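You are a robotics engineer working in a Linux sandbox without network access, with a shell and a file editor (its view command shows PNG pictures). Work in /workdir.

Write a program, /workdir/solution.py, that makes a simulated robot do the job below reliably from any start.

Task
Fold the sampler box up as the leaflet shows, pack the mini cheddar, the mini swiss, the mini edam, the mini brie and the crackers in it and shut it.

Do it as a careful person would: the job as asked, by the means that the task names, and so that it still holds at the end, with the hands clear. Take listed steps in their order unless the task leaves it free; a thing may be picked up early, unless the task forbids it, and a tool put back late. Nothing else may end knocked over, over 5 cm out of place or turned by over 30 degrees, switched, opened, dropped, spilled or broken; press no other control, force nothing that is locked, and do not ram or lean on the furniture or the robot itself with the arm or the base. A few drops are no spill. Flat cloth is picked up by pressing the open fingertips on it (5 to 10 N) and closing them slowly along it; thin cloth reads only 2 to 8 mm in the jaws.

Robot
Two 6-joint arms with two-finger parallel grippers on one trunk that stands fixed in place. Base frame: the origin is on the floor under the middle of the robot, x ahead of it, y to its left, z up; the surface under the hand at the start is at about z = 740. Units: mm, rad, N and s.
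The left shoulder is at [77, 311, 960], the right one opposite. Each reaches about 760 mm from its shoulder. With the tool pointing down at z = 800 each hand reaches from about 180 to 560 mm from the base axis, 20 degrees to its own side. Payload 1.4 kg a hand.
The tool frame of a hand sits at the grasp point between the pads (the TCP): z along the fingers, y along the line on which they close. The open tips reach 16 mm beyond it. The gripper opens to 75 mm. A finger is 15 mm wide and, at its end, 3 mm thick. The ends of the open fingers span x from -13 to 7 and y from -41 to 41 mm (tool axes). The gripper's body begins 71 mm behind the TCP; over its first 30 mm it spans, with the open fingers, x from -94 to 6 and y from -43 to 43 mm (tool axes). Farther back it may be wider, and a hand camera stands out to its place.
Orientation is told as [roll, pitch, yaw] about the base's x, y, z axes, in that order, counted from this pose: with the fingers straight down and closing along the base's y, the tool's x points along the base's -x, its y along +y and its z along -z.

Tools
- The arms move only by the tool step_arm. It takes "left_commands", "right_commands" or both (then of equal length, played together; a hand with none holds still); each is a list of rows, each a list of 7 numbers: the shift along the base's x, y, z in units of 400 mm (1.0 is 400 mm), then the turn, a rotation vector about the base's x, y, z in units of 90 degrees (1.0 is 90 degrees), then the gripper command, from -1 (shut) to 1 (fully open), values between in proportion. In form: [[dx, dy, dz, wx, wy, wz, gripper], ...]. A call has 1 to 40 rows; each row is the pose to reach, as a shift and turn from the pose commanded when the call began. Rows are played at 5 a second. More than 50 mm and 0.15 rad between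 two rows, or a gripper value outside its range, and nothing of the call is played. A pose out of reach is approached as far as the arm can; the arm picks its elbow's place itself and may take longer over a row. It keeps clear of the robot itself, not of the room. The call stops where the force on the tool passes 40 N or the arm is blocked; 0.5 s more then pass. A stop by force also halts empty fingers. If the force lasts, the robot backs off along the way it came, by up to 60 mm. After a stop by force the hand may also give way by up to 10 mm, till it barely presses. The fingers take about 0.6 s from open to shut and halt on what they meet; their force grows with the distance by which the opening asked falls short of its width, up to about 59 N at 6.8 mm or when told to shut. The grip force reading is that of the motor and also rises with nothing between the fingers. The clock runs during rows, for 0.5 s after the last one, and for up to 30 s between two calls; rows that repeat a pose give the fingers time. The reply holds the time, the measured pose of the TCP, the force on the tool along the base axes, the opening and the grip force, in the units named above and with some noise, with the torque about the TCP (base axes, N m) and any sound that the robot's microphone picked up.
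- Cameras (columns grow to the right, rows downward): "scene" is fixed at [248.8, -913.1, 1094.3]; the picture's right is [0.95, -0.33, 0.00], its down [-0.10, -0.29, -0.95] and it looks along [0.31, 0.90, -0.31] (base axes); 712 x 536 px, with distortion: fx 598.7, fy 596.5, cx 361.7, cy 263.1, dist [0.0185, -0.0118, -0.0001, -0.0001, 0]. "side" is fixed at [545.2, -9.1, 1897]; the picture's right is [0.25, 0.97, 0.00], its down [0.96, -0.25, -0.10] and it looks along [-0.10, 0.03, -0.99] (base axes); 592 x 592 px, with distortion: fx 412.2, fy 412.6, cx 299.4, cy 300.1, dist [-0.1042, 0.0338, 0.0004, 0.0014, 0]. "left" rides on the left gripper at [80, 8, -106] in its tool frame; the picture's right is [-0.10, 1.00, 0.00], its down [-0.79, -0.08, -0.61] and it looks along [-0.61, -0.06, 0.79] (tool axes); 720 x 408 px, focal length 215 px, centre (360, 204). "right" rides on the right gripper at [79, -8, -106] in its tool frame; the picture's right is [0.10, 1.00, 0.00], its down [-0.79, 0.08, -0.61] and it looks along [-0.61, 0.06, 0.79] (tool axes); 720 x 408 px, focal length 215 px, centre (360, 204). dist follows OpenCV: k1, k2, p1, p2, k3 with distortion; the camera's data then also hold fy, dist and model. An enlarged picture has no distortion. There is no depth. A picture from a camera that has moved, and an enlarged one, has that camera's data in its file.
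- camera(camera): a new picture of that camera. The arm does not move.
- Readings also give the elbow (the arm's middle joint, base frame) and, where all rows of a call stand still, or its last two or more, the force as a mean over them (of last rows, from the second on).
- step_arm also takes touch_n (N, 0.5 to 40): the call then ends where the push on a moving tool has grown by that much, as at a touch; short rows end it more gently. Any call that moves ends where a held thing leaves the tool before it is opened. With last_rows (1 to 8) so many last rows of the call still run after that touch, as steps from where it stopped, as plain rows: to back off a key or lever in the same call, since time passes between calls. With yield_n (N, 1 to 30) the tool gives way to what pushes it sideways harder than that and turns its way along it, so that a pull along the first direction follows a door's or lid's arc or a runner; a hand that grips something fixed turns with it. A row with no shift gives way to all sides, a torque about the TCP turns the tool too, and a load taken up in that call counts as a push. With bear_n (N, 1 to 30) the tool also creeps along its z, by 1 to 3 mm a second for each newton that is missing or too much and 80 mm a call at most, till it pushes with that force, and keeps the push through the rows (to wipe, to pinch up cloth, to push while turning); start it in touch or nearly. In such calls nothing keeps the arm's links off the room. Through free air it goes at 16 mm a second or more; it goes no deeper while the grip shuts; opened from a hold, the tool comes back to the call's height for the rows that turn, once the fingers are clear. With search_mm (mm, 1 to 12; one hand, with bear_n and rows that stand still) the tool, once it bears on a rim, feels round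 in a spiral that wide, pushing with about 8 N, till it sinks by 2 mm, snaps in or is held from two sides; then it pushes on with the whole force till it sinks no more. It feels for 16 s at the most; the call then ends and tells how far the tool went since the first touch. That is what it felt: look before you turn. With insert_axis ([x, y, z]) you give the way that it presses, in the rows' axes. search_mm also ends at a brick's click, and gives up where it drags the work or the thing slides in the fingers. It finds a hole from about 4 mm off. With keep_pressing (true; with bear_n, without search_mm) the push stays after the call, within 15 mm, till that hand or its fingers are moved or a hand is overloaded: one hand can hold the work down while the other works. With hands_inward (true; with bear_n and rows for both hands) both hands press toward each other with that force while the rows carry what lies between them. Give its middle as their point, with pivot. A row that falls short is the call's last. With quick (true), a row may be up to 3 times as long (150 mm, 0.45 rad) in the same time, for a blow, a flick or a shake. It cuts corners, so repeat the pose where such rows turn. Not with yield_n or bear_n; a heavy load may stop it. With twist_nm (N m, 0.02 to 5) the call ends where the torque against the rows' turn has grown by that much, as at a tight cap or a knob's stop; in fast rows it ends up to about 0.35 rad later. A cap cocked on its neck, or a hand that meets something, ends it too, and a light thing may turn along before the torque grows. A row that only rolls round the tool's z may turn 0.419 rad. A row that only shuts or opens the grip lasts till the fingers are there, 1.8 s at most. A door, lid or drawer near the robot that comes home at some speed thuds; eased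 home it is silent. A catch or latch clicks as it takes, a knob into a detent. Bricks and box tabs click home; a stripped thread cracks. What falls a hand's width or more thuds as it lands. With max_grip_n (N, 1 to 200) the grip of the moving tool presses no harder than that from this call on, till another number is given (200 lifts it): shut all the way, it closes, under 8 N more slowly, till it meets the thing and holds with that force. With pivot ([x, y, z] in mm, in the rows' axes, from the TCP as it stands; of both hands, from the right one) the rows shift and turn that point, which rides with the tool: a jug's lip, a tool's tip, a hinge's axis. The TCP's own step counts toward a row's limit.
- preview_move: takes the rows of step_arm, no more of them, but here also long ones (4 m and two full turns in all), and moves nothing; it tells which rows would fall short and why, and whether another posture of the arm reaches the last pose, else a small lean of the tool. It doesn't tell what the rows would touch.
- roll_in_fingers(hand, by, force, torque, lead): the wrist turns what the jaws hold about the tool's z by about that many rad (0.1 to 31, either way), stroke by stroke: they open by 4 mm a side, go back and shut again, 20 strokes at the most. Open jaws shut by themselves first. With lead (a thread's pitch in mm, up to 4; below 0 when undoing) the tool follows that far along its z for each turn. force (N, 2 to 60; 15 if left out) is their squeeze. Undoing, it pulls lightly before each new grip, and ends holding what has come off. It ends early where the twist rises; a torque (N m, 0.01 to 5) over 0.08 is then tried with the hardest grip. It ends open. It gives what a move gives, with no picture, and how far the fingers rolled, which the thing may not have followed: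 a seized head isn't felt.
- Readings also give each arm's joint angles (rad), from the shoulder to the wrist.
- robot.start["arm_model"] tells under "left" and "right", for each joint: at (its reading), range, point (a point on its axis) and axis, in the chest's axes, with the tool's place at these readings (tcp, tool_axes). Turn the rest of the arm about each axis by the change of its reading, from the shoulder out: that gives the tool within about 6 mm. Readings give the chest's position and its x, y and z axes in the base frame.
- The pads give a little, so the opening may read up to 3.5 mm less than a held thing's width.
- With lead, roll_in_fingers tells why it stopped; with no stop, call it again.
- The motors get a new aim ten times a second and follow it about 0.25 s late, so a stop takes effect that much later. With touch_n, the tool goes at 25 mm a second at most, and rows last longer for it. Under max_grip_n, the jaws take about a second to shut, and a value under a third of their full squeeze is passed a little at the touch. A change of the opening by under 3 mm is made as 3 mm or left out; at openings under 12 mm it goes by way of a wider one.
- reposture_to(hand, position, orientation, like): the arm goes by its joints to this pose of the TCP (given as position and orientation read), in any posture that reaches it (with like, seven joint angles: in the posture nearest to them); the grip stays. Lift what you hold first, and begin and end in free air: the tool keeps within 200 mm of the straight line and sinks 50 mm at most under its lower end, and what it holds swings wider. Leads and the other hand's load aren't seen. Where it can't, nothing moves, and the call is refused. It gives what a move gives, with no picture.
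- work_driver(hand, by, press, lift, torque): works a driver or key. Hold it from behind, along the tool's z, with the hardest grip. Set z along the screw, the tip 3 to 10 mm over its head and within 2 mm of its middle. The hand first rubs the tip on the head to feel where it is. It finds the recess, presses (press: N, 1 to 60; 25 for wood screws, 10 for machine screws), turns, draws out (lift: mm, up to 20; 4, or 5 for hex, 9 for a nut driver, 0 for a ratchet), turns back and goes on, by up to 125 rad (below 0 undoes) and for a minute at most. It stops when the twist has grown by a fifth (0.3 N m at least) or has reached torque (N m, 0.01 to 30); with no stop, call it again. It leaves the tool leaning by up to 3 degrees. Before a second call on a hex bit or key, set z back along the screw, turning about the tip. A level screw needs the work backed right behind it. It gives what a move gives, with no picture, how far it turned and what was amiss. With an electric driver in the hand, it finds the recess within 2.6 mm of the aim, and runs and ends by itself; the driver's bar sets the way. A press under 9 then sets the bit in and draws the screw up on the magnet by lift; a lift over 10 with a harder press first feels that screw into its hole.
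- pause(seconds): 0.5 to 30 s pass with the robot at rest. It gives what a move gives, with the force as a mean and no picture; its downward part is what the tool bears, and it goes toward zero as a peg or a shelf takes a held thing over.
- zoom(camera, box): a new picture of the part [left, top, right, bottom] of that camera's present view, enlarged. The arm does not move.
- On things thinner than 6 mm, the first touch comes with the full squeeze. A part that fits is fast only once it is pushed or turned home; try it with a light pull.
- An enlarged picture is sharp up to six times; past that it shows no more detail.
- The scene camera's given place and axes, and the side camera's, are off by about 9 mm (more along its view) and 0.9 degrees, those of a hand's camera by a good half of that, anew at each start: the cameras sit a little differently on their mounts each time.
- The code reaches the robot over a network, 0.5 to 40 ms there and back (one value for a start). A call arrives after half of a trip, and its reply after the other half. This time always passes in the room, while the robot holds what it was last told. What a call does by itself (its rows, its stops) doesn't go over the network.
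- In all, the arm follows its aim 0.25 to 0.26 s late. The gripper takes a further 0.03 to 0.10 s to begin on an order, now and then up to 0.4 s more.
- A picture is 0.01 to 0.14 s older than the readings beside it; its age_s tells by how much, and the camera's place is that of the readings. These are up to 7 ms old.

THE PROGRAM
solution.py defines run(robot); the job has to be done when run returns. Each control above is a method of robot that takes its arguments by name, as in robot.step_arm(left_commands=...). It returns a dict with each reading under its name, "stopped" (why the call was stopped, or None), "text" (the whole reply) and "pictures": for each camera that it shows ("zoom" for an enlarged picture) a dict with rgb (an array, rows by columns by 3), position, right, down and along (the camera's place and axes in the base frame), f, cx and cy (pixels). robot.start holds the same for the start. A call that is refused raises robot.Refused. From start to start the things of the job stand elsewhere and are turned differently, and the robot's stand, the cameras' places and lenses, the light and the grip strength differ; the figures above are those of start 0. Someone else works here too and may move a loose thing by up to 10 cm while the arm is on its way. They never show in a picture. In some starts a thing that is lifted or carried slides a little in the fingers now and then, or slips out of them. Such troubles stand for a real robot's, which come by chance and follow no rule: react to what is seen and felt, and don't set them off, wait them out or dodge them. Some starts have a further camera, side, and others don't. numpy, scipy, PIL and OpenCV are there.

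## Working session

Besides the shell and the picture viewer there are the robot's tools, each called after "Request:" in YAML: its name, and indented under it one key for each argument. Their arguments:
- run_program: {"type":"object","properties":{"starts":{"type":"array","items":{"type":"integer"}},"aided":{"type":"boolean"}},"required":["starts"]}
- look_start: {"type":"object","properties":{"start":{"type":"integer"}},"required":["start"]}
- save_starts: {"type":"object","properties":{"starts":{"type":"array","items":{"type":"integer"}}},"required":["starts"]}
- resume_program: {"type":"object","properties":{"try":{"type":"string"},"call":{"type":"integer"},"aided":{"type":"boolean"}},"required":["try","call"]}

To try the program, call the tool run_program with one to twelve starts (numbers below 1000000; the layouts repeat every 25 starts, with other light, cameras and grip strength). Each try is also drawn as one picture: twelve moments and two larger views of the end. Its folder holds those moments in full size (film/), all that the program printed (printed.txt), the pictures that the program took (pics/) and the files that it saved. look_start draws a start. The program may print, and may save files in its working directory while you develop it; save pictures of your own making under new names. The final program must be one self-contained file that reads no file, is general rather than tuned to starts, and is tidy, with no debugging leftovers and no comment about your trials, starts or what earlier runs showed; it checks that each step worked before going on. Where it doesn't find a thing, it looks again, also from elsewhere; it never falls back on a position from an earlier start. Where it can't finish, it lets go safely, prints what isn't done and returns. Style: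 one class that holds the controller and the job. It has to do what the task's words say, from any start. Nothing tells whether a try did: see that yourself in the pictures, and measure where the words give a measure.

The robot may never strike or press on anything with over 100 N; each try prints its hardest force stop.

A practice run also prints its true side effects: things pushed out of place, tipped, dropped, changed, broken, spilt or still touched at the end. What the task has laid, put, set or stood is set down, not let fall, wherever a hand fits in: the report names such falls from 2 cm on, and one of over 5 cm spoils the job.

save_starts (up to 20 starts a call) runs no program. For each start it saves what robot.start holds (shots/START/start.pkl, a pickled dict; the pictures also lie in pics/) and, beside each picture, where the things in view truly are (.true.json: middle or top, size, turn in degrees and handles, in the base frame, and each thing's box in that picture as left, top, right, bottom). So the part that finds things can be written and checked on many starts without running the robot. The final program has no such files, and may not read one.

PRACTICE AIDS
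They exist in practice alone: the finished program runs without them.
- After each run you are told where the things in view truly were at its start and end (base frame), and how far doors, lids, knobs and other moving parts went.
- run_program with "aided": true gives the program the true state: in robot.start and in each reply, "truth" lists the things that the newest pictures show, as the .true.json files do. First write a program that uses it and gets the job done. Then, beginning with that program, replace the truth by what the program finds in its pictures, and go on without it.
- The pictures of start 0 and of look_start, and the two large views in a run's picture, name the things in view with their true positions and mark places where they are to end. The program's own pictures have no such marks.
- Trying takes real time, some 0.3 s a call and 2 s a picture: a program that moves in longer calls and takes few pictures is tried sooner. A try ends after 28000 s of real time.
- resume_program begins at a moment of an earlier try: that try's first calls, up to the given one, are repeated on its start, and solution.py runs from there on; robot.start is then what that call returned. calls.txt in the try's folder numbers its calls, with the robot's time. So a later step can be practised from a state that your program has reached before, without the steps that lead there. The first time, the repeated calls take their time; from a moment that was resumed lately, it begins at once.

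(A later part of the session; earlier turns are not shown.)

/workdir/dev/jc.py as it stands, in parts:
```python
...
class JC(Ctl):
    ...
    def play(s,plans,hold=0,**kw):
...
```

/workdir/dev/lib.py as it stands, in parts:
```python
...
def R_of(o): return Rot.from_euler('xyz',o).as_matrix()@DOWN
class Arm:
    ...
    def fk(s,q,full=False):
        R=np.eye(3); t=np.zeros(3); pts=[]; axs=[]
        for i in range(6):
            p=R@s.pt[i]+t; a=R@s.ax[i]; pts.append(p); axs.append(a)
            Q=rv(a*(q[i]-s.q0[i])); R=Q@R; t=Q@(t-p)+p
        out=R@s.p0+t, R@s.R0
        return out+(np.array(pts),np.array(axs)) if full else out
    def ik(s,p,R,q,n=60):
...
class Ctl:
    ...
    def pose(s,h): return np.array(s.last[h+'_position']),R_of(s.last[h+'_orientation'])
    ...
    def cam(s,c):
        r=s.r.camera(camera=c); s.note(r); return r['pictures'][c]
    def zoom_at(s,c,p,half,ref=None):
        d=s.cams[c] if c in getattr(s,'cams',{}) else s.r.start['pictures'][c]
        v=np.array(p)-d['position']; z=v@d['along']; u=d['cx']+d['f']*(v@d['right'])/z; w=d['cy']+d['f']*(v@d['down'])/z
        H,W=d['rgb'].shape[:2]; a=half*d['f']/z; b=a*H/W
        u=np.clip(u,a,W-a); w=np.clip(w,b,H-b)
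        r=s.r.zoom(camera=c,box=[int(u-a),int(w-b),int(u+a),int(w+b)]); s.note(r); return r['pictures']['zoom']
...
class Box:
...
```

Request:
run_program:
  starts: [11,4,7]
  aided: true

```text
start 11: the program ran to its end; ended at 217 s after 170 calls; force stops 0; side effects: none; picture: runs/007_start11/film.png
truly, at the start (base frame, mm): sampler box middle [418.0, 6.0, 741.0], turned -168.0 degrees; mini cheddar middle [612.0, 175.0, 751.0], turned -37.0 degrees; sampler box inside top [418.0, 4.0, 743.0], turned -168.0 degrees; mini swiss middle [495.0, -439.0, 751.0], turned -144.0 degrees; mini edam middle [639.0, 376.0, 751.0], turned 49.0 degrees; mini brie middle [384.0, 341.0, 751.0], turned 163.0 degrees; crackers middle [702.0, -331.0, 751.0], turned 104.0 degrees; sampler box right front ear middle [270.0, 104.0, 741.0], turned to -0.0 degrees (shut 90.0, open 0.0); sampler box wall top middle [384.0, 160.0, 741.0], turned to -0.0 degrees (shut 90.0, open 0.0); sampler box front wall middle [390.0, 131.0, 741.0], turned to -0.0 degrees (shut 90.0, open 0.0); sampler box inner wall middle [378.0, 189.0, 741.0], turned to 0.0 degrees (shut 90.0, open 0.0); sampler box right side middle [298.0, -21.0, 741.0], turned to 0.0 degrees (shut 90.0, open 0.0); sampler box left front ear middle [511.0, 157.0, 741.0], turned to -0.0 degrees (shut 90.0, open 0.0); sampler box left side middle [538.0, 32.0, 741.0], turned to 0.0 degrees (shut 90.0, open 0.0); sampler box right lid wing middle [362.0, -268.0, 741.0], turned to 0.0 degrees (shut 90.0, open 0.0); sampler box right back ear middle [325.0, -145.0, 741.0], turned to 0.0 degrees (shut 90.0, open 0.0)
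truly, at the end (base frame, mm): sampler box middle [418.0, 6.0, 741.0], turned -168.0 degrees; mini cheddar middle [612.0, 175.0, 751.0], turned -37.0 degrees; sampler box inside top [418.0, 4.0, 743.0], turned -168.0 degrees; mini swiss middle [495.0, -439.0, 751.0], turned -144.0 degrees; mini edam middle [639.0, 376.0, 751.0], turned 49.0 degrees; mini brie middle [384.0, 341.0, 751.0], turned 163.0 degrees; crackers middle [702.0, -331.0, 751.0], turned 104.0 degrees; sampler box right side middle [298.0, -21.0, 741.0], turned to 0.0 degrees (shut 90.0, open 0.0); sampler box right front ear middle [270.0, 104.0, 741.0], turned to -0.0 degrees (shut 90.0, open 0.0); sampler box front wall middle [390.0, 131.0, 741.0], turned to -0.0 degrees (shut 90.0, open 0.0); sampler box wall top middle [384.0, 160.0, 741.0], turned to -0.0 degrees (shut 90.0, open 0.0); sampler box inner wall middle [378.0, 189.0, 741.0], turned to 0.0 degrees (shut 90.0, open 0.0); sampler box right back ear middle [325.0, -145.0, 741.0], turned to 0.0 degrees (shut 90.0, open 0.0); sampler box back wall middle [446.0, -120.0, 741.0], turned to -0.0 degrees (shut 90.0, open 0.0); sampler box left side middle [538.0, 32.0, 741.0], turned to 0.0 degrees (shut 90.0, open 0.0); sampler box left front ear middle [511.0, 157.0, 741.0], turned to -0.0 degrees (shut 90.0, open 0.0)
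truly, parts that move: sampler box right front ear turns from 90 (shut) to 0 (open) degrees: -0 at the start, -0 to -0 on the way, -0 at the end; sampler box wall top turns from 90 (shut) to 0 (open) degrees: -0 at the start, -0 to -0 on the way, -0 at the end; sampler box front wall turns from 90 (shut) to 0 (open) degrees: -0 at the start, -0 to -0 on the way, -0 at the end; sampler box inner wall turns from 90 (shut) to 0 (open) degrees: 0 at the start, 0 to 0 on the way, 0 at the end; sampler box right side turns from 90 (shut) to 0 (open) degrees: 0 at the start, 0 to 0 on the way, 0 at the end; sampler box left front ear turns from 90 (shut) to 0 (open) degrees: -0 at the start, -0 to -0 on the way, -0 at the end; sampler box left side turns from 90 (shut) to 0 (open) degrees: 0 at the start, 0 to 0 on the way, 0 at the end; sampler box right lid wing turns from 90 (shut) to 0 (open) degrees: 0 at the start, 0 to 0 on the way, 0 at the end
done

start 4: the program ran to its end; ended at 220 s after 170 calls; force stops 0; side effects: none; picture: runs/007_start4/film.png
truly, at the start (base frame, mm): sampler box middle [392.0, 36.0, 741.0], turned 165.0 degrees; mini cheddar middle [291.0, 276.0, 751.0], turned 15.0 degrees; sampler box inside top [392.0, 35.0, 743.0], turned 165.0 degrees; mini swiss middle [380.0, -432.0, 751.0], turned 154.0 degrees; mini edam middle [574.0, 333.0, 751.0], turned -131.0 degrees; mini brie middle [375.0, 422.0, 751.0], turned -151.0 degrees; crackers middle [361.0, -566.0, 751.0], turned 76.0 degrees; sampler box right front ear middle [306.0, 191.0, 741.0], turned to -0.0 degrees (shut 90.0, open 0.0); sampler box right side middle [273.0, 68.0, 741.0], turned to 0.0 degrees (shut 90.0, open 0.0); sampler box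 back wall middle [359.0, -88.0, 741.0], turned to -0.0 degrees (shut 90.0, open 0.0); sampler box lid middle [328.0, -207.0, 741.0], turned to 0.0 degrees (shut 90.0, open 0.0); sampler box right back ear middle [240.0, -56.0, 741.0], turned to 0.0 degrees (shut 90.0, open 0.0); sampler box right lid wing middle [218.0, -181.0, 741.0], turned to 0.0 degrees (shut 90.0, open 0.0); sampler box front wall middle [425.0, 160.0, 741.0], turned to -0.0 degrees (shut 90.0, open 0.0); sampler box wall top middle [432.0, 189.0, 741.0], turned to -0.0 degrees (shut 90.0, open 0.0); sampler box inner wall middle [440.0, 218.0, 741.0], turned to -0.0 degrees (shut 90.0, open 0.0)
truly, at the end (base frame, mm): sampler box middle [392.0, 36.0, 741.0], turned 165.0 degrees; mini cheddar middle [291.0, 276.0, 751.0], turned 15.0 degrees; sampler box inside top [392.0, 35.0, 743.0], turned 165.0 degrees; mini swiss middle [380.0, -432.0, 751.0], turned 154.0 degrees; mini edam middle [574.0, 333.0, 751.0], turned -131.0 degrees; mini brie middle [375.0, 422.0, 751.0], turned -151.0 degrees; crackers middle [361.0, -566.0, 751.0], turned 76.0 degrees; sampler box right side middle [273.0, 68.0, 741.0], turned to 0.0 degrees (shut 90.0, open 0.0); sampler box right back ear middle [240.0, -56.0, 741.0], turned to 0.0 degrees (shut 90.0, open 0.0); sampler box right front ear middle [306.0, 191.0, 741.0], turned to -0.0 degrees (shut 90.0, open 0.0); sampler box back wall middle [359.0, -88.0, 741.0], turned to -0.0 degrees (shut 90.0, open 0.0); sampler box front wall middle [425.0, 160.0, 741.0], turned to -0.0 degrees (shut 90.0, open 0.0); sampler box wall top middle [432.0, 189.0, 741.0], turned to -0.0 degrees (shut 90.0, open 0.0); sampler box left side middle [511.0, 5.0, 741.0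], turned to 0.0 degrees (shut 90.0, open 0.0); sampler box inner wall middle [440.0, 218.0, 741.0], turned to -0.0 degrees (shut 90.0, open 0.0); sampler box right lid wing middle [218.0, -181.0, 741.0], turned to 0.0 degrees (shut 90.0, open 0.0)
truly, parts that move: sampler box right front ear turns from 90 (shut) to 0 (open) degrees: -0 at the start, -0 to -0 on the way, -0 at the end; sampler box right side turns from 90 (shut) to 0 (open) degrees: 0 at the start, 0 to 0 on the way, 0 at the end; sampler box back wall turns from 90 (shut) to 0 (open) degrees: -0 at the start, -0 to -0 on the way, -0 at the end; sampler box lid turns from 90 (shut) to 0 (open) degrees: 0 at the start, 0 to 0 on the way, 0 at the end; sampler box right back ear turns from 90 (shut) to 0 (open) degrees: 0 at the start, 0 to 0 on the way, 0 at the end; sampler box right lid wing turns from 90 (shut) to 0 (open) degrees: 0 at the start, 0 to 0 on the way, 0 at the end; sampler box front wall turns from 90 (shut) to 0 (open) degrees: -0 at the start, -0 to -0 on the way, -0 at the end; sampler box wall top turns from 90 (shut) to 0 (open) degrees: -0 at the start, -0 to -0 on the way, -0 at the end
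done

start 7: the program ran to its end; ended at 230 s after 170 calls; force stops 0; side effects: none; picture: runs/007_start7/film.png
truly, at the start (base frame, mm): sampler box middle [474.0, 11.0, 741.0], turned 174.0 degrees; mini cheddar middle [610.0, 429.0, 751.0], turned -100.0 degrees; sampler box inside top [474.0, 9.0, 743.0], turned 174.0 degrees; mini swiss middle [479.0, -457.0, 751.0], turned 2.0 degrees; mini edam middle [393.0, 354.0, 751.0], turned 70.0 degrees; mini brie middle [656.0, 258.0, 751.0], turned -13.0 degrees; crackers middle [312.0, -428.0, 751.0], turned -160.0 degrees; sampler box right back ear middle [338.0, -103.0, 741.0], turned to 0.0 degrees (shut 90.0, open 0.0); sampler box right side middle [352.0, 24.0, 741.0], turned to 0.0 degrees (shut 90.0, open 0.0); sampler box right lid wing middle [334.0, -230.0, 741.0], turned to 0.0 degrees (shut 90.0, open 0.0); sampler box back wall middle [460.0, -117.0, 741.0], turned to -0.0 degrees (shut 90.0, open 0.0); sampler box right front ear middle [365.0, 151.0, 741.0], turned to -0.0 degrees (shut 90.0, open 0.0); sampler box lid middle [447.0, -239.0, 741.0], turned to 0.0 degrees (shut 90.0, open 0.0); sampler box front wall middle [488.0, 138.0, 741.0], turned to -0.0 degrees (shut 90.0, open 0.0); sampler box left back ear middle [583.0, -129.0, 741.0], turned to 0.0 degrees (shut 90.0, open 0.0); sampler box lid flap middle [434.0, -357.0, 741.0], turned to 0.0 degrees (shut 90.0, open 0.0)
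truly, at the end (base frame, mm): sampler box middle [474.0, 11.0, 741.0], turned 174.0 degrees; mini cheddar middle [610.0, 429.0, 751.0], turned -100.0 degrees; sampler box inside top [474.0, 9.0, 743.0], turned 174.0 degrees; mini swiss middle [479.0, -457.0, 751.0], turned 2.0 degrees; mini edam middle [393.0, 354.0, 751.0], turned 70.0 degrees; mini brie middle [656.0, 258.0, 751.0], turned -13.0 degrees; crackers middle [312.0, -428.0, 751.0], turned -160.0 degrees; sampler box right back ear middle [338.0, -103.0, 741.0], turned to 0.0 degrees (shut 90.0, open 0.0); sampler box right side middle [352.0, 24.0, 741.0], turned to 0.0 degrees (shut 90.0, open 0.0); sampler box back wall middle [460.0, -117.0, 741.0], turned to -0.0 degrees (shut 90.0, open 0.0); sampler box right lid wing middle [334.0, -230.0, 741.0], turned to 0.0 degrees (shut 90.0, open 0.0); sampler box lid middle [447.0, -239.0, 741.0], turned to 0.0 degrees (shut 90.0, open 0.0); sampler box right front ear middle [365.0, 151.0, 741.0], turned to -0.0 degrees (shut 90.0, open 0.0); sampler box front wall middle [488.0, 138.0, 741.0], turned to -0.0 degrees (shut 90.0, open 0.0); sampler box left back ear middle [583.0, -129.0, 741.0], turned to 0.0 degrees (shut 90.0, open 0.0); sampler box left side middle [596.0, -2.0, 741.0], turned to 0.0 degrees (shut 90.0, open 0.0)
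truly, parts that move: sampler box right back ear turns from 90 (shut) to 0 (open) degrees: 0 at the start, 0 to 0 on the way, 0 at the end; sampler box right side turns from 90 (shut) to 0 (open) degrees: 0 at the start, 0 to 0 on the way, 0 at the end; sampler box right lid wing turns from 90 (shut) to 0 (open) degrees: 0 at the start, 0 to 0 on the way, 0 at the end; sampler box back wall turns from 90 (shut) to 0 (open) degrees: -0 at the start, -0 to -0 on the way, -0 at the end; sampler box right front ear turns from 90 (shut) to 0 (open) degrees: -0 at the start, -0 to -0 on the way, -0 at the end; sampler box lid turns from 90 (shut) to 0 (open) degrees: 0 at the start, 0 to 0 on the way, 0 at the end; sampler box front wall turns from 90 (shut) to 0 (open) degrees: -0 at the start, -0 to -0 on the way, -0 at the end; sampler box left back ear turns from 90 (shut) to 0 (open) degrees: 0 at the start, 0 to 0 on the way, 0 at the end
done
```

```bash
ls /workdir/runs
```

```text
003_start8
004_start11
005_start11
006_start11
007_start11
007_start4
007_start7
```

```bash
cd /workdir
cat > dev/ident.py <<'E'
from lib import *
import pickle
np.set_printoptions(precision=2,suppress=True,linewidth=200)
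for s in (11,4,7):
    D=pickle.load(open(f'/workdir/runs/007_start{s}/data.pkl','rb'))
    for h in ('left','right'):
        A=Arm(D['start']['arm_model'][h],np.array(D['start']['chest position']))
        E=[];T=[];Q=[];dq=[];fe=[];prev=None
        for L in D['log']:
            if prev is not None and np.allclose(prev,L['cmd'][h]): continue
            q=np.array(L[h+'_joint angles'])[[0,1,3,4,5,6]]
            p=np.array(L[h+'_position']);R=R_of(L[h+'_orientation'])
            q2=A.ik(p,R,q)[0]; fe.append(q2-q)
            pp,RR,pts,axs=A.fk(q2,True)
            J=np.vstack([np.cross(axs,pp-pts).T/1000,axs.T])
            F=L.get(h+'_mean force',L[h+'_contact_force'])
            T.append(-J.T@np.r_[F,L[h+'_torque']]); E.append(L['cmd'][h]-q2); Q.append(q2)
            dq.append(L['cmd'][h]-(prev if prev is not None else q2)); prev=L['cmd'][h]
        E,T,Q,dq=map(np.array,(E,T,Q,dq))
        big=np.abs(dq)>0.08
        print(s,h,len(E),'ik-read',np.degrees(np.mean(fe,0)),np.degrees(np.std(fe,0)))
        for j in range(6):
            k=np.polyfit(E[:,j],T[:,j],1); m=big[:,j]
            a=np.linalg.lstsq(np.c_[np.sign(dq[m,j]),np.ones(m.sum())],E[m,j],rcond=None)[0]
            res=E[m,j]-a[0]*np.sign(dq[m,j])-a[1]
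            print('   j',j,'kp %.1f off %.2f'%tuple(k),'r %.2f'%np.corrcoef(E[:,j],T[:,j])[0,1],'band %.2f bias %.2f res %.2f deg'%(*np.degrees(a),np.degrees(res.std())),'range',np.degrees([E[:,j].min(),E[:,j].max()]))
E
cd dev; python3 ident.py
```

```text
11 left 58 ik-read [-0.01 -0.04  0.04  0.   -0.02 -0.01] [0.04 0.05 0.08 0.08 0.05 0.05]
   j 0 kp 14.3 off -0.03 r 0.32 band 0.34 bias 0.06 res 0.16 deg range [-0.55  0.62]
   j 1 kp -3.7 off -0.08 r -0.22 band 1.45 bias -0.19 res 0.37 deg range [-2.1   1.78]
   j 2 kp 42.6 off 0.10 r 0.83 band 0.85 bias -0.05 res 0.52 deg range [-1.83  1.49]
   j 3 kp -6.8 off -0.07 r -0.17 band 1.08 bias -0.08 res 0.33 deg range [-1.81  1.46]
   j 4 kp 1.1 off 0.01 r 0.17 band 0.95 bias -0.01 res 0.22 deg range [-1.44  1.35]
   j 5 kp 2.0 off -0.02 r 0.39 band 1.16 bias 0.04 res 0.44 deg range [-2.33  1.55]
11 right 57 ik-read [ 0.03 -0.01  0.   -0.    0.01  0.02] [0.04 0.06 0.1  0.07 0.05 0.06]
   j 0 kp 13.7 off 0.03 r 0.34 band 0.35 bias 0.00 res 0.14 deg range [-0.7   0.63]
   j 1 kp -5.8 off -0.13 r -0.36 band 1.54 bias -0.10 res 0.33 deg range [-2.24  2.  ]
   j 2 kp 34.6 off 0.02 r 0.73 band 0.89 bias -0.15 res 0.35 deg range [-1.74  2.22]
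   j 3 kp -13.1 off -0.02 r -0.24 band 0.77 bias -0.09 res 0.25 deg range [-1.48  1.12]
   j 4 kp 3.3 off -0.03 r 0.35 band 0.87 bias 0.09 res 0.19 deg range [-1.07  1.38]
   j 5 kp 2.2 off -0.00 r 0.36 band 0.92 bias -0.04 res 0.21 deg range [-1.25  1.19]
4 left 58 ik-read [ 0.   -0.    0.03 -0.03  0.   -0.01] [0.03 0.06 0.06 0.06 0.05 0.06]
   j 0 kp 8.4 off 0.01 r 0.24 band 0.32 bias -0.03 res 0.13 deg range [-0.62  0.56]
   j 1 kp -2.5 off -0.07 r -0.19 band 1.28 bias -0.13 res 0.23 deg range [-2.06  1.6 ]
   j 2 kp 40.1 off 0.03 r 0.79 band 0.81 bias -0.19 res 0.25 deg range [-1.48  1.16]
   j 3 kp -4.7 off -0.05 r -0.14 band 0.92 bias -0.07 res 0.23 deg range [-1.29  1.61]
   j 4 kp 2.4 off 0.00 r 0.37 band 1.02 bias -0.04 res 0.21 deg range [-1.5   1.24]
   j 5 kp 2.4 off -0.01 r 0.52 band 1.19 bias -0.07 res 0.35 deg range [-2.39  1.33]
4 right 57 ik-read [ 0.    0.01  0.02 -0.02  0.   -0.  ] [0.04 0.06 0.07 0.07 0.05 0.04]
   j 0 kp 12.5 off 0.00 r 0.31 band 0.29 bias -0.05 res 0.17 deg range [-0.53  0.62]
   j 1 kp -5.6 off -0.13 r -0.32 band 1.63 bias -0.11 res 0.29 deg range [-2.21  2.02]
   j 2 kp 40.8 off 0.02 r 0.85 band 0.88 bias -0.19 res 0.42 deg range [-2.18  1.41]
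   j 3 kp -24.1 off -0.01 r -0.47 band 0.81 bias -0.06 res 0.26 deg range [-1.19  1.22]
   j 4 kp 1.8 off -0.02 r 0.27 band 0.92 bias 0.08 res 0.15 deg range [-1.09  1.34]
   j 5 kp 1.9 off 0.01 r 0.35 band 1.04 bias -0.08 res 0.19 deg range [-1.37  1.16]
7 left 58 ik-read [-0.01  0.01  0.   -0.02  0.   -0.01] [0.03 0.05 0.09 0.07 0.04 0.05]
   j 0 kp 13.9 off 0.02 r 0.27 band 0.30 bias -0.02 res 0.18 deg range [-0.64  0.67]
   j 1 kp -4.8 off -0.06 r -0.29 band 1.88 bias 0.00 res 0.34 deg range [-2.4  2.6]
   j 2 kp 33.5 off 0.06 r 0.81 band 1.42 bias -0.39 res 0.65 deg range [-3.47  1.73]
   j 3 kp -19.9 off -0.11 r -0.49 band 1.09 bias 0.10 res 0.57 deg range [-1.46  2.38]
   j 4 kp 1.3 off 0.00 r 0.15 band 0.95 bias -0.03 res 0.25 deg range [-1.1   1.43]
   j 5 kp 0.5 off -0.01 r 0.09 band 1.08 bias -0.11 res 0.33 deg range [-2.2   1.33]
7 right 57 ik-read [ 0.    0.01 -0.01  0.01 -0.01  0.  ] [0.04 0.06 0.08 0.07 0.05 0.06]
   j 0 kp 23.1 off -0.07 r 0.50 band 0.36 bias 0.01 res 0.15 deg range [-0.59  0.7 ]
   j 1 kp -1.7 off -0.20 r -0.09 band 1.71 bias -0.28 res 0.24 deg range [-2.32  1.88]
   j 2 kp 40.9 off 0.03 r 0.80 band 0.96 bias -0.08 res 0.42 deg range [-1.98  1.16]
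   j 3 kp -5.7 off -0.16 r -0.14 band 0.88 bias -0.01 res 0.35 deg range [-1.48  1.35]
   j 4 kp 2.1 off 0.02 r 0.26 band 0.98 bias 0.10 res 0.25 deg range [-1.35  1.52]
   j 5 kp 2.7 off -0.00 r 0.47 band 1.05 bias 0.03 res 0.23 deg range [-1.87  1.39]
```

```bash
cd /workdir
cat > solution.py <<'E'
import sys,os,time
sys.path.insert(0,'/workdir/dev')
from jc import *
def run(robot):
    c=JC(robot); T=c.truth['sampler box']; B=Box(T['centre'],T['yaw'])
    pics=[c.zoom_at('side',B.p(0,90),400)]
    for y in (-110,90,290): pics.append(c.zoom_at('side',B.p(0,y),190))
    # finger shape: park over the table, several openings, hand camera
    hp=[]
    for h in H:
        for g in (1,0,-1):
            c.play({h:[(c.cmd[h],g)]},hold=4); p=c.cam(h); hp.append((h,c.last[h+'_finger_gap'],c.pose(h),p))
            r=robot.zoom(camera=h,box=[250,130,470,255]); hp.append((h,c.last[h+'_finger_gap'],c.pose(h),r['pictures']['zoom']))
    pickle.dump(dict(pics=pics,hp=hp,truth=c.truth),open('data.pkl','wb'))
E
```

```text
(no output)
```

Request:
run_program:
  starts: [9]

```text
start 9: the program crashed; ended at 0 s after 0 calls; force stops 0; side effects: none; picture: runs/008_start9/film.png
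truly, at the start (base frame, mm): sampler box middle [490.0, 57.0, 741.0], turned -171.0 degrees; mini cheddar middle [504.0, 468.0, 751.0], turned -63.0 degrees; sampler box inside top [490.0, 56.0, 743.0], turned -171.0 degrees; mini swiss middle [416.0, -429.0, 751.0], turned 102.0 degrees; mini edam middle [402.0, 340.0, 751.0], turned 66.0 degrees; mini brie middle [787.0, 362.0, 751.0], turned 114.0 degrees; crackers middle [608.0, -464.0, 751.0], turned -58.0 degrees; sampler box right lid wing middle [418.0, -212.0, 741.0], turned to 0.0 degrees (shut 90.0, open 0.0); sampler box lid flap middle [548.0, -308.0, 741.0], turned to 0.0 degrees (shut 90.0, open 0.0); sampler box inner wall middle [461.0, 242.0, 741.0], turned to 0.0 degrees (shut 90.0, open 0.0); sampler box lid middle [530.0, -191.0, 741.0], turned to 0.0 degrees (shut 90.0, open 0.0); sampler box right front ear middle [349.0, 164.0, 741.0], turned to -0.0 degrees (shut 90.0, open 0.0); sampler box right back ear middle [389.0, -88.0, 741.0], turned to 0.0 degrees (shut 90.0, open 0.0); sampler box wall top middle [465.0, 213.0, 741.0], turned to -0.0 degrees (shut 90.0, open 0.0); sampler box front wall middle [470.0, 184.0, 741.0], turned to -0.0 degrees (shut 90.0, open 0.0)
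truly, at the end (base frame, mm): sampler box middle [490.0, 57.0, 741.0], turned -171.0 degrees; mini cheddar middle [504.0, 468.0, 751.0], turned -63.0 degrees; sampler box inside top [490.0, 56.0, 743.0], turned -171.0 degrees; mini swiss middle [416.0, -429.0, 751.0], turned 102.0 degrees; mini edam middle [402.0, 340.0, 751.0], turned 66.0 degrees; mini brie middle [787.0, 362.0, 751.0], turned 114.0 degrees; crackers middle [608.0, -464.0, 751.0], turned -58.0 degrees; sampler box right lid wing middle [418.0, -212.0, 741.0], turned to 0.0 degrees (shut 90.0, open 0.0); sampler box lid flap middle [548.0, -308.0, 741.0], turned to 0.0 degrees (shut 90.0, open 0.0); sampler box inner wall middle [461.0, 242.0, 741.0], turned to 0.0 degrees (shut 90.0, open 0.0); sampler box lid middle [530.0, -191.0, 741.0], turned to 0.0 degrees (shut 90.0, open 0.0); sampler box right front ear middle [349.0, 164.0, 741.0], turned to -0.0 degrees (shut 90.0, open 0.0); sampler box right back ear middle [389.0, -88.0, 741.0], turned to 0.0 degrees (shut 90.0, open 0.0); sampler box wall top middle [465.0, 213.0, 741.0], turned to -0.0 degrees (shut 90.0, open 0.0); sampler box front wall middle [470.0, 184.0, 741.0], turned to -0.0 degrees (shut 90.0, open 0.0)
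truly, parts that move: sampler box right lid wing turns from 90 (shut) to 0 (open) degrees: 0 at the start, 0 to 0 on the way, 0 at the end; sampler box lid flap turns from 90 (shut) to 0 (open) degrees: 0 at the start, 0 to 0 on the way, 0 at the end; sampler box inner wall turns from 90 (shut) to 0 (open) degrees: 0 at the start, 0 to 0 on the way, 0 at the end; sampler box lid turns from 90 (shut) to 0 (open) degrees: 0 at the start, 0 to 0 on the way, 0 at the end; sampler box right front ear turns from 90 (shut) to 0 (open) degrees: -0 at the start, -0 to -0 on the way, -0 at the end; sampler box right back ear turns from 90 (shut) to 0 (open) degrees: 0 at the start, 0 to 0 on the way, 0 at the end; sampler box wall top turns from 90 (shut) to 0 (open) degrees: -0 at the start, -0 to -0 on the way, -0 at the end; sampler box front wall turns from 90 (shut) to 0 (open) degrees: -0 at the start, -0 to -0 on the way, -0 at the end
Traceback (most recent call last):
  File "solution.py", line 5, in run
    c=JC(robot); T=c.truth['sampler box']; B=Box(T['centre'],T['yaw'])
                   ~~~~~~~^^^^^^^^^^^^^^^
KeyError: 'sampler box'
```

Request:
run_program:
  starts: [9]
  aided: true

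```text
start 9: the program ran to its end; ended at 11 s after 22 calls; force stops 0; side effects: none; picture: runs/009_start9/film.png
truly, at the start (base frame, mm): sampler box middle [490.0, 57.0, 741.0], turned -171.0 degrees; mini cheddar middle [504.0, 468.0, 751.0], turned -63.0 degrees; sampler box inside top [490.0, 56.0, 743.0], turned -171.0 degrees; mini swiss middle [416.0, -429.0, 751.0], turned 102.0 degrees; mini edam middle [402.0, 340.0, 751.0], turned 66.0 degrees; mini brie middle [787.0, 362.0, 751.0], turned 114.0 degrees; crackers middle [608.0, -464.0, 751.0], turned -58.0 degrees; sampler box right lid wing middle [418.0, -212.0, 741.0], turned to 0.0 degrees (shut 90.0, open 0.0); sampler box lid flap middle [548.0, -308.0, 741.0], turned to 0.0 degrees (shut 90.0, open 0.0); sampler box inner wall middle [461.0, 242.0, 741.0], turned to 0.0 degrees (shut 90.0, open 0.0); sampler box lid middle [530.0, -191.0, 741.0], turned to 0.0 degrees (shut 90.0, open 0.0); sampler box right front ear middle [349.0, 164.0, 741.0], turned to -0.0 degrees (shut 90.0, open 0.0); sampler box right back ear middle [389.0, -88.0, 741.0], turned to 0.0 degrees (shut 90.0, open 0.0); sampler box wall top middle [465.0, 213.0, 741.0], turned to -0.0 degrees (shut 90.0, open 0.0); sampler box front wall middle [470.0, 184.0, 741.0], turned to -0.0 degrees (shut 90.0, open 0.0)
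truly, at the end (base frame, mm): sampler box middle [490.0, 57.0, 741.0], turned -171.0 degrees; mini cheddar middle [504.0, 468.0, 751.0], turned -63.0 degrees; sampler box inside top [490.0, 56.0, 743.0], turned -171.0 degrees; mini swiss middle [416.0, -429.0, 751.0], turned 102.0 degrees; mini edam middle [402.0, 340.0, 751.0], turned 66.0 degrees; mini brie middle [787.0, 362.0, 751.0], turned 114.0 degrees; crackers middle [608.0, -464.0, 751.0], turned -58.0 degrees; sampler box right lid wing middle [418.0, -212.0, 741.0], turned to 0.0 degrees (shut 90.0, open 0.0); sampler box lid flap middle [548.0, -308.0, 741.0], turned to 0.0 degrees (shut 90.0, open 0.0); sampler box inner wall middle [461.0, 242.0, 741.0], turned to 0.0 degrees (shut 90.0, open 0.0); sampler box lid middle [530.0, -191.0, 741.0], turned to 0.0 degrees (shut 90.0, open 0.0); sampler box right front ear middle [349.0, 164.0, 741.0], turned to -0.0 degrees (shut 90.0, open 0.0); sampler box right back ear middle [389.0, -88.0, 741.0], turned to 0.0 degrees (shut 90.0, open 0.0); sampler box wall top middle [465.0, 213.0, 741.0], turned to -0.0 degrees (shut 90.0, open 0.0); sampler box front wall middle [470.0, 184.0, 741.0], turned to -0.0 degrees (shut 90.0, open 0.0)
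truly, parts that move: sampler box right lid wing turns from 90 (shut) to 0 (open) degrees: 0 at the start, 0 to 0 on the way, 0 at the end; sampler box lid flap turns from 90 (shut) to 0 (open) degrees: 0 at the start, 0 to 0 on the way, 0 at the end; sampler box inner wall turns from 90 (shut) to 0 (open) degrees: 0 at the start, 0 to 0 on the way, 0 at the end; sampler box lid turns from 90 (shut) to 0 (open) degrees: 0 at the start, 0 to 0 on the way, 0 at the end; sampler box right front ear turns from 90 (shut) to 0 (open) degrees: -0 at the start, -0 to -0 on the way, -0 at the end; sampler box right back ear turns from 90 (shut) to 0 (open) degrees: 0 at the start, 0 to 0 on the way, 0 at the end; sampler box wall top turns from 90 (shut) to 0 (open) degrees: -0 at the start, -0 to -0 on the way, -0 at the end; sampler box front wall turns from 90 (shut) to 0 (open) degrees: -0 at the start, -0 to -0 on the way, -0 at the end
```

```bash
cd /workdir; cat > dev/rect.py <<'E'
from lib import *
import pickle,cv2,glob
D=pickle.load(open(sorted(glob.glob('/workdir/runs/*_start9/data.pkl'))[-1],'rb'))
B=Box([490,57],-171)
def proj(c,P):
    d=P-c['position']; z=d@c['along']
    return np.stack([c['cx']+c['f']*(d@c['right'])/z,c['cy']+c['f']*(d@c['down'])/z],-1)
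S=3
ys,xs=np.meshgrid(np.arange(-240,420,1/S),np.arange(-175,175,1/S))
P=B.o+np.stack([xs,ys,3+0*xs],-1)@B.R.T
out=np.zeros(xs.shape+(3,),np.uint8)
for c in D['pics']:
    uv=proj(c,P).astype(np.float32); im=cv2.remap(c['rgb'],uv[...,0]-.5,uv[...,1]-.5,cv2.INTER_CUBIC)
    m=(uv[...,0]>3)&(uv[...,1]>3)&(uv[...,0]<c['rgb'].shape[1]-3)&(uv[...,1]<c['rgb'].shape[0]-3)
    out[m]=im[m]
cv2.imwrite('rect.png',out[...,::-1])
f=out.astype(float); m=((f[...,0]-f[...,1])>-3).astype(np.uint8)
cs,_=cv2.findContours(m,cv2.RETR_CCOMP,cv2.CHAIN_APPROX_NONE)
for c in sorted(cs,key=cv2.contourArea)[::-1][:3]:
    a=cv2.approxPolyDP(c,2.0,True)[:,0]/S+[-240,-175]
    print(len(a),' '.join('(%.1f,%.1f)'%(p[1],p[0]) for p in a))
E
cd dev; python3 rect.py
```

```text
87 (-96.0,-222.7) (-77.7,-222.7) (-74.0,-225.7) (-44.0,-225.7) (-41.0,-222.7) (26.0,-222.3) (29.3,-222.7) (33.3,-225.7) (61.7,-225.7) (65.7,-222.7) (84.7,-222.3) (85.7,-218.0) (88.3,-166.3) (93.0,-165.3) (94.7,-168.0) (103.0,-168.3) (131.3,-168.0) (141.7,-148.7) (141.7,-110.0) (143.7,-108.0) (144.0,-97.3) (143.3,88.3) (141.3,91.7) (141.7,127.3) (133.0,145.7) (130.7,148.3) (94.0,148.3) (93.0,141.3) (93.3,91.0) (92.3,90.0) (90.7,94.3) (91.0,141.7) (90.3,145.3) (87.0,146.7) (87.0,150.3) (88.0,151.3) (94.3,152.7) (103.7,158.7) (112.7,168.3) (121.0,181.0) (130.7,200.0) (130.7,312.3) (128.3,314.3) (87.3,330.7) (86.7,336.7) (85.0,338.0) (81.7,338.0) (80.3,339.7) (69.7,380.7) (68.3,382.0) (-80.7,382.3) (-82.3,380.0) (-92.7,340.3) (-94.0,338.3) (-97.3,338.3) (-99.0,337.0) (-99.3,331.3) (-140.0,315.0) (-143.0,312.3) (-143.0,200.3) (-134.3,183.0) (-125.0,168.7) (-115.0,158.0) (-107.3,153.0) (-100.0,151.3) (-99.0,147.3) (-100.0,146.0) (-102.7,145.3) (-102.7,93.0) (-104.3,89.7) (-105.7,90.7) (-106.0,148.3) (-142.7,148.7) (-144.7,147.0) (-153.7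,129.0) (-153.7,90.3) (-155.7,88.0) (-155.7,-107.7) (-153.7,-110.7) (-153.7,-148.3) (-143.3,-168.3) (-107.0,-168.3) (-105.7,-167.3) (-104.7,-163.0) (-103.0,-166.0) (-100.0,-166.7) (-97.0,-221.3)
202 (148.3,-206.3) (149.7,-206.3) (150.3,-205.0) (153.7,-206.7) (155.3,-206.0) (155.3,-205.0) (155.0,-206.0) (153.3,-205.3) (154.0,-203.7) (156.3,-203.3) (155.0,-199.3) (158.7,-201.7) (157.7,-203.0) (158.0,-205.0) (159.7,-202.3) (159.7,-198.3) (158.3,-198.3) (158.0,-197.3) (159.7,-197.0) (159.3,-195.3) (160.3,-194.3) (161.0,-195.7) (160.0,-196.3) (161.7,-198.0) (161.3,-199.3) (163.0,-199.0) (163.0,-200.0) (164.3,-199.3) (165.7,-200.3) (165.7,-201.3) (163.3,-201.7) (167.0,-202.0) (166.7,-204.0) (168.0,-205.0) (168.7,-204.7) (167.3,-203.3) (168.3,-202.3) (169.3,-203.3) (169.7,-200.0) (171.3,-202.0) (172.3,-201.7) (171.7,-200.3) (173.7,-198.0) (173.3,-200.7) (174.7,-200.3) (173.7,-196.3) (173.7,-192.0) (174.7,-191.7) (173.7,-188.7) (169.7,-191.0) (171.0,-190.7) (171.7,-191.7) (172.7,-190.7) (173.0,-192.3) (172.3,-193.7) (170.7,-192.7) (170.0,-193.3) (171.3,-195.0) (169.3,-196.0) (170.0,-199.7) (167.3,-201.7) (167.3,-197.0) (165.3,-195.7) (167.0,-198.0) (164.7,-197.7) (162.7,-199.0) (161.0,-195.0) (162.3,-193.7) (159.7,-191.3) (161.3,-190.0) (158.7,-189.0) (159.7,-187.0) (160.3,-189.0) (162.7,-189.0) (164.0,-190.7) (165.0,-189.3) (162.3,-187.3) (162.7,-186.3) (158.3,-186.3) (158.0,-184.3) (159.0,-183.3) (157.0,-182.0) (153.7,-185.0) (152.7,-182.7) (154.0,-182.3) (153.3,-181.3) (155.3,-179.7) (155.3,-181.7) (158.3,-180.0) (157.0,-179.7) (158.0,-177.3) (159.7,-178.3) (161.0,-176.7) (162.7,-178.7) (161.7,-179.7) (162.7,-180.3) (164.0,-178.3) (166.3,-179.0) (166.0,-181.0) (167.0,-182.0) (166.0,-182.7) (167.0,-183.0) (167.3,-185.7) (169.7,-185.7) (170.3,-183.7) (172.7,-185.0) (174.3,-184.3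) (172.7,-182.7) (171.7,-184.3) (170.7,-181.3) (171.3,-179.7) (173.3,-179.3) (174.7,-180.7) (174.7,-179.7) (170.0,-175.3) (170.3,-174.0) (167.7,-172.7) (170.0,-171.3) (174.7,-172.3) (174.7,-150.0) (173.0,-150.0) (174.3,-148.3) (174.7,-149.3) (174.0,-24.0) (173.3,-27.7) (174.3,-28.7) (172.7,-29.7) (172.3,-37.3) (171.3,-39.3) (171.0,-45.7) (170.0,-46.7) (170.0,-53.3) (168.3,-57.3) (169.0,-59.0) (168.0,-59.7) (168.0,-63.0) (169.0,-64.0) (167.7,-63.7) (167.0,-70.7) (166.0,-71.7) (166.0,-76.7) (160.0,-110.0) (161.0,-111.7) (160.0,-112.0) (158.0,-122.7) (158.7,-127.0) (156.7,-131.3) (158.0,-134.3) (156.3,-136.3) (157.7,-137.3) (156.7,-137.7) (157.3,-138.7) (155.7,-139.3) (156.3,-141.7) (154.3,-146.7) (154.3,-152.3) (153.3,-153.0) (153.3,-155.3) (155.7,-156.7) (152.7,-157.0) (152.7,-162.7) (154.0,-162.7) (155.0,-164.7) (153.7,-164.3) (152.7,-165.3) (152.0,-164.0) (151.7,-166.7) (153.0,-165.3) (154.3,-166.3) (153.0,-168.0) (154.3,-170.7) (152.3,-171.3) (152.3,-173.3) (150.7,-172.3) (151.0,-176.0) (149.7,-177.7) (149.7,-179.3) (150.7,-179.7) (149.3,-180.0) (149.0,-184.0) (149.7,-186.3) (148.0,-188.3) (148.3,-193.3) (147.3,-193.7) (147.3,-199.7) (146.0,-201.0) (146.0,-202.0) (147.3,-200.0) (149.0,-201.0) (147.0,-198.7) (147.7,-197.7) (149.7,-200.0) (150.3,-197.3) (151.0,-198.3) (152.3,-198.3) (153.0,-196.7) (154.3,-197.7) (150.7,-201.0) (152.3,-203.7) (149.3,-203.7) (148.0,-204.7) (150.0,-205.0)
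153 (144.0,-240.0) (147.3,-239.7) (148.0,-238.3) (151.0,-239.7) (152.0,-238.0) (150.7,-237.7) (151.0,-236.7) (154.0,-238.0) (154.0,-240.0) (156.0,-240.0) (157.0,-238.7) (156.3,-237.3) (154.3,-238.0) (154.0,-235.3) (152.0,-235.0) (153.0,-233.3) (152.0,-233.3) (151.3,-231.7) (153.7,-233.0) (152.7,-231.0) (155.0,-230.3) (153.3,-229.0) (153.7,-227.3) (153.0,-229.0) (151.3,-229.0) (152.7,-226.7) (151.3,-225.3) (151.7,-224.3) (150.0,-223.3) (150.7,-222.7) (151.7,-223.3) (152.3,-222.3) (153.0,-224.3) (155.3,-224.7) (155.0,-225.7) (153.7,-225.7) (155.7,-228.0) (159.0,-227.7) (158.7,-226.7) (156.7,-228.0) (155.0,-226.3) (156.3,-224.7) (158.3,-225.7) (158.3,-223.7) (159.3,-224.7) (160.0,-224.0) (160.3,-225.3) (162.3,-225.0) (164.3,-228.3) (161.0,-229.0) (162.3,-229.7) (162.0,-231.3) (163.7,-230.7) (165.0,-233.0) (167.0,-232.0) (165.0,-230.7) (168.0,-229.0) (169.3,-230.0) (169.3,-233.3) (171.0,-231.3) (172.3,-231.7) (171.7,-225.3) (172.7,-224.7) (174.7,-226.3) (174.7,-219.0) (173.0,-224.0) (170.7,-222.0) (173.3,-220.7) (171.7,-219.3) (173.0,-217.0) (171.7,-216.7) (174.0,-215.7) (174.7,-208.0) (172.7,-206.7) (174.0,-205.7) (172.7,-206.0) (172.0,-203.7) (170.0,-203.0) (171.7,-204.3) (170.7,-206.3) (172.3,-206.7) (170.7,-208.7) (169.7,-206.0) (169.0,-207.0) (165.3,-206.0) (165.7,-207.0) (164.7,-207.0) (164.0,-208.7) (165.0,-210.3) (164.0,-211.3) (164.7,-212.3) (165.3,-209.7) (168.7,-212.0) (167.3,-213.3) (168.7,-214.3) (167.0,-215.3) (168.7,-217.7) (167.7,-219.0) (165.7,-216.7) (165.7,-213.7) (164.3,-215.3) (162.0,-214.0) (162.3,-216.0) (161.0,-215.7) (160.7,-217.3) (162.0,-219.7) (158.7,-220.0) (159.3,-222.7) (156.3,-220.0) (156.3,-216.7) (153.0,-216.3) (154.0,-219.3) (152.3,-219.7) (152.7,-220.7) (154.0,-221.0) (155.0,-219.3) (155.7,-221.3) (156.7,-220.7) (157.3,-222.0) (155.3,-224.3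) (153.7,-223.0) (155.0,-223.0) (153.7,-221.7) (152.7,-222.3) (149.7,-221.3) (149.0,-224.0) (150.7,-226.3) (150.0,-227.7) (148.7,-225.3) (145.3,-225.7) (145.7,-224.0) (142.7,-223.0) (142.7,-224.3) (145.0,-226.3) (147.0,-226.3) (147.3,-225.0) (147.7,-226.7) (150.3,-227.7) (152.0,-229.7) (152.0,-231.0) (149.7,-232.3) (146.3,-229.3) (146.0,-227.7) (144.7,-228.0) (146.0,-229.3) (145.7,-232.0) (148.3,-233.7) (146.3,-231.3) (147.0,-230.3) (149.7,-233.7) (151.0,-233.7) (145.7,-237.0) (145.7,-239.3)
```

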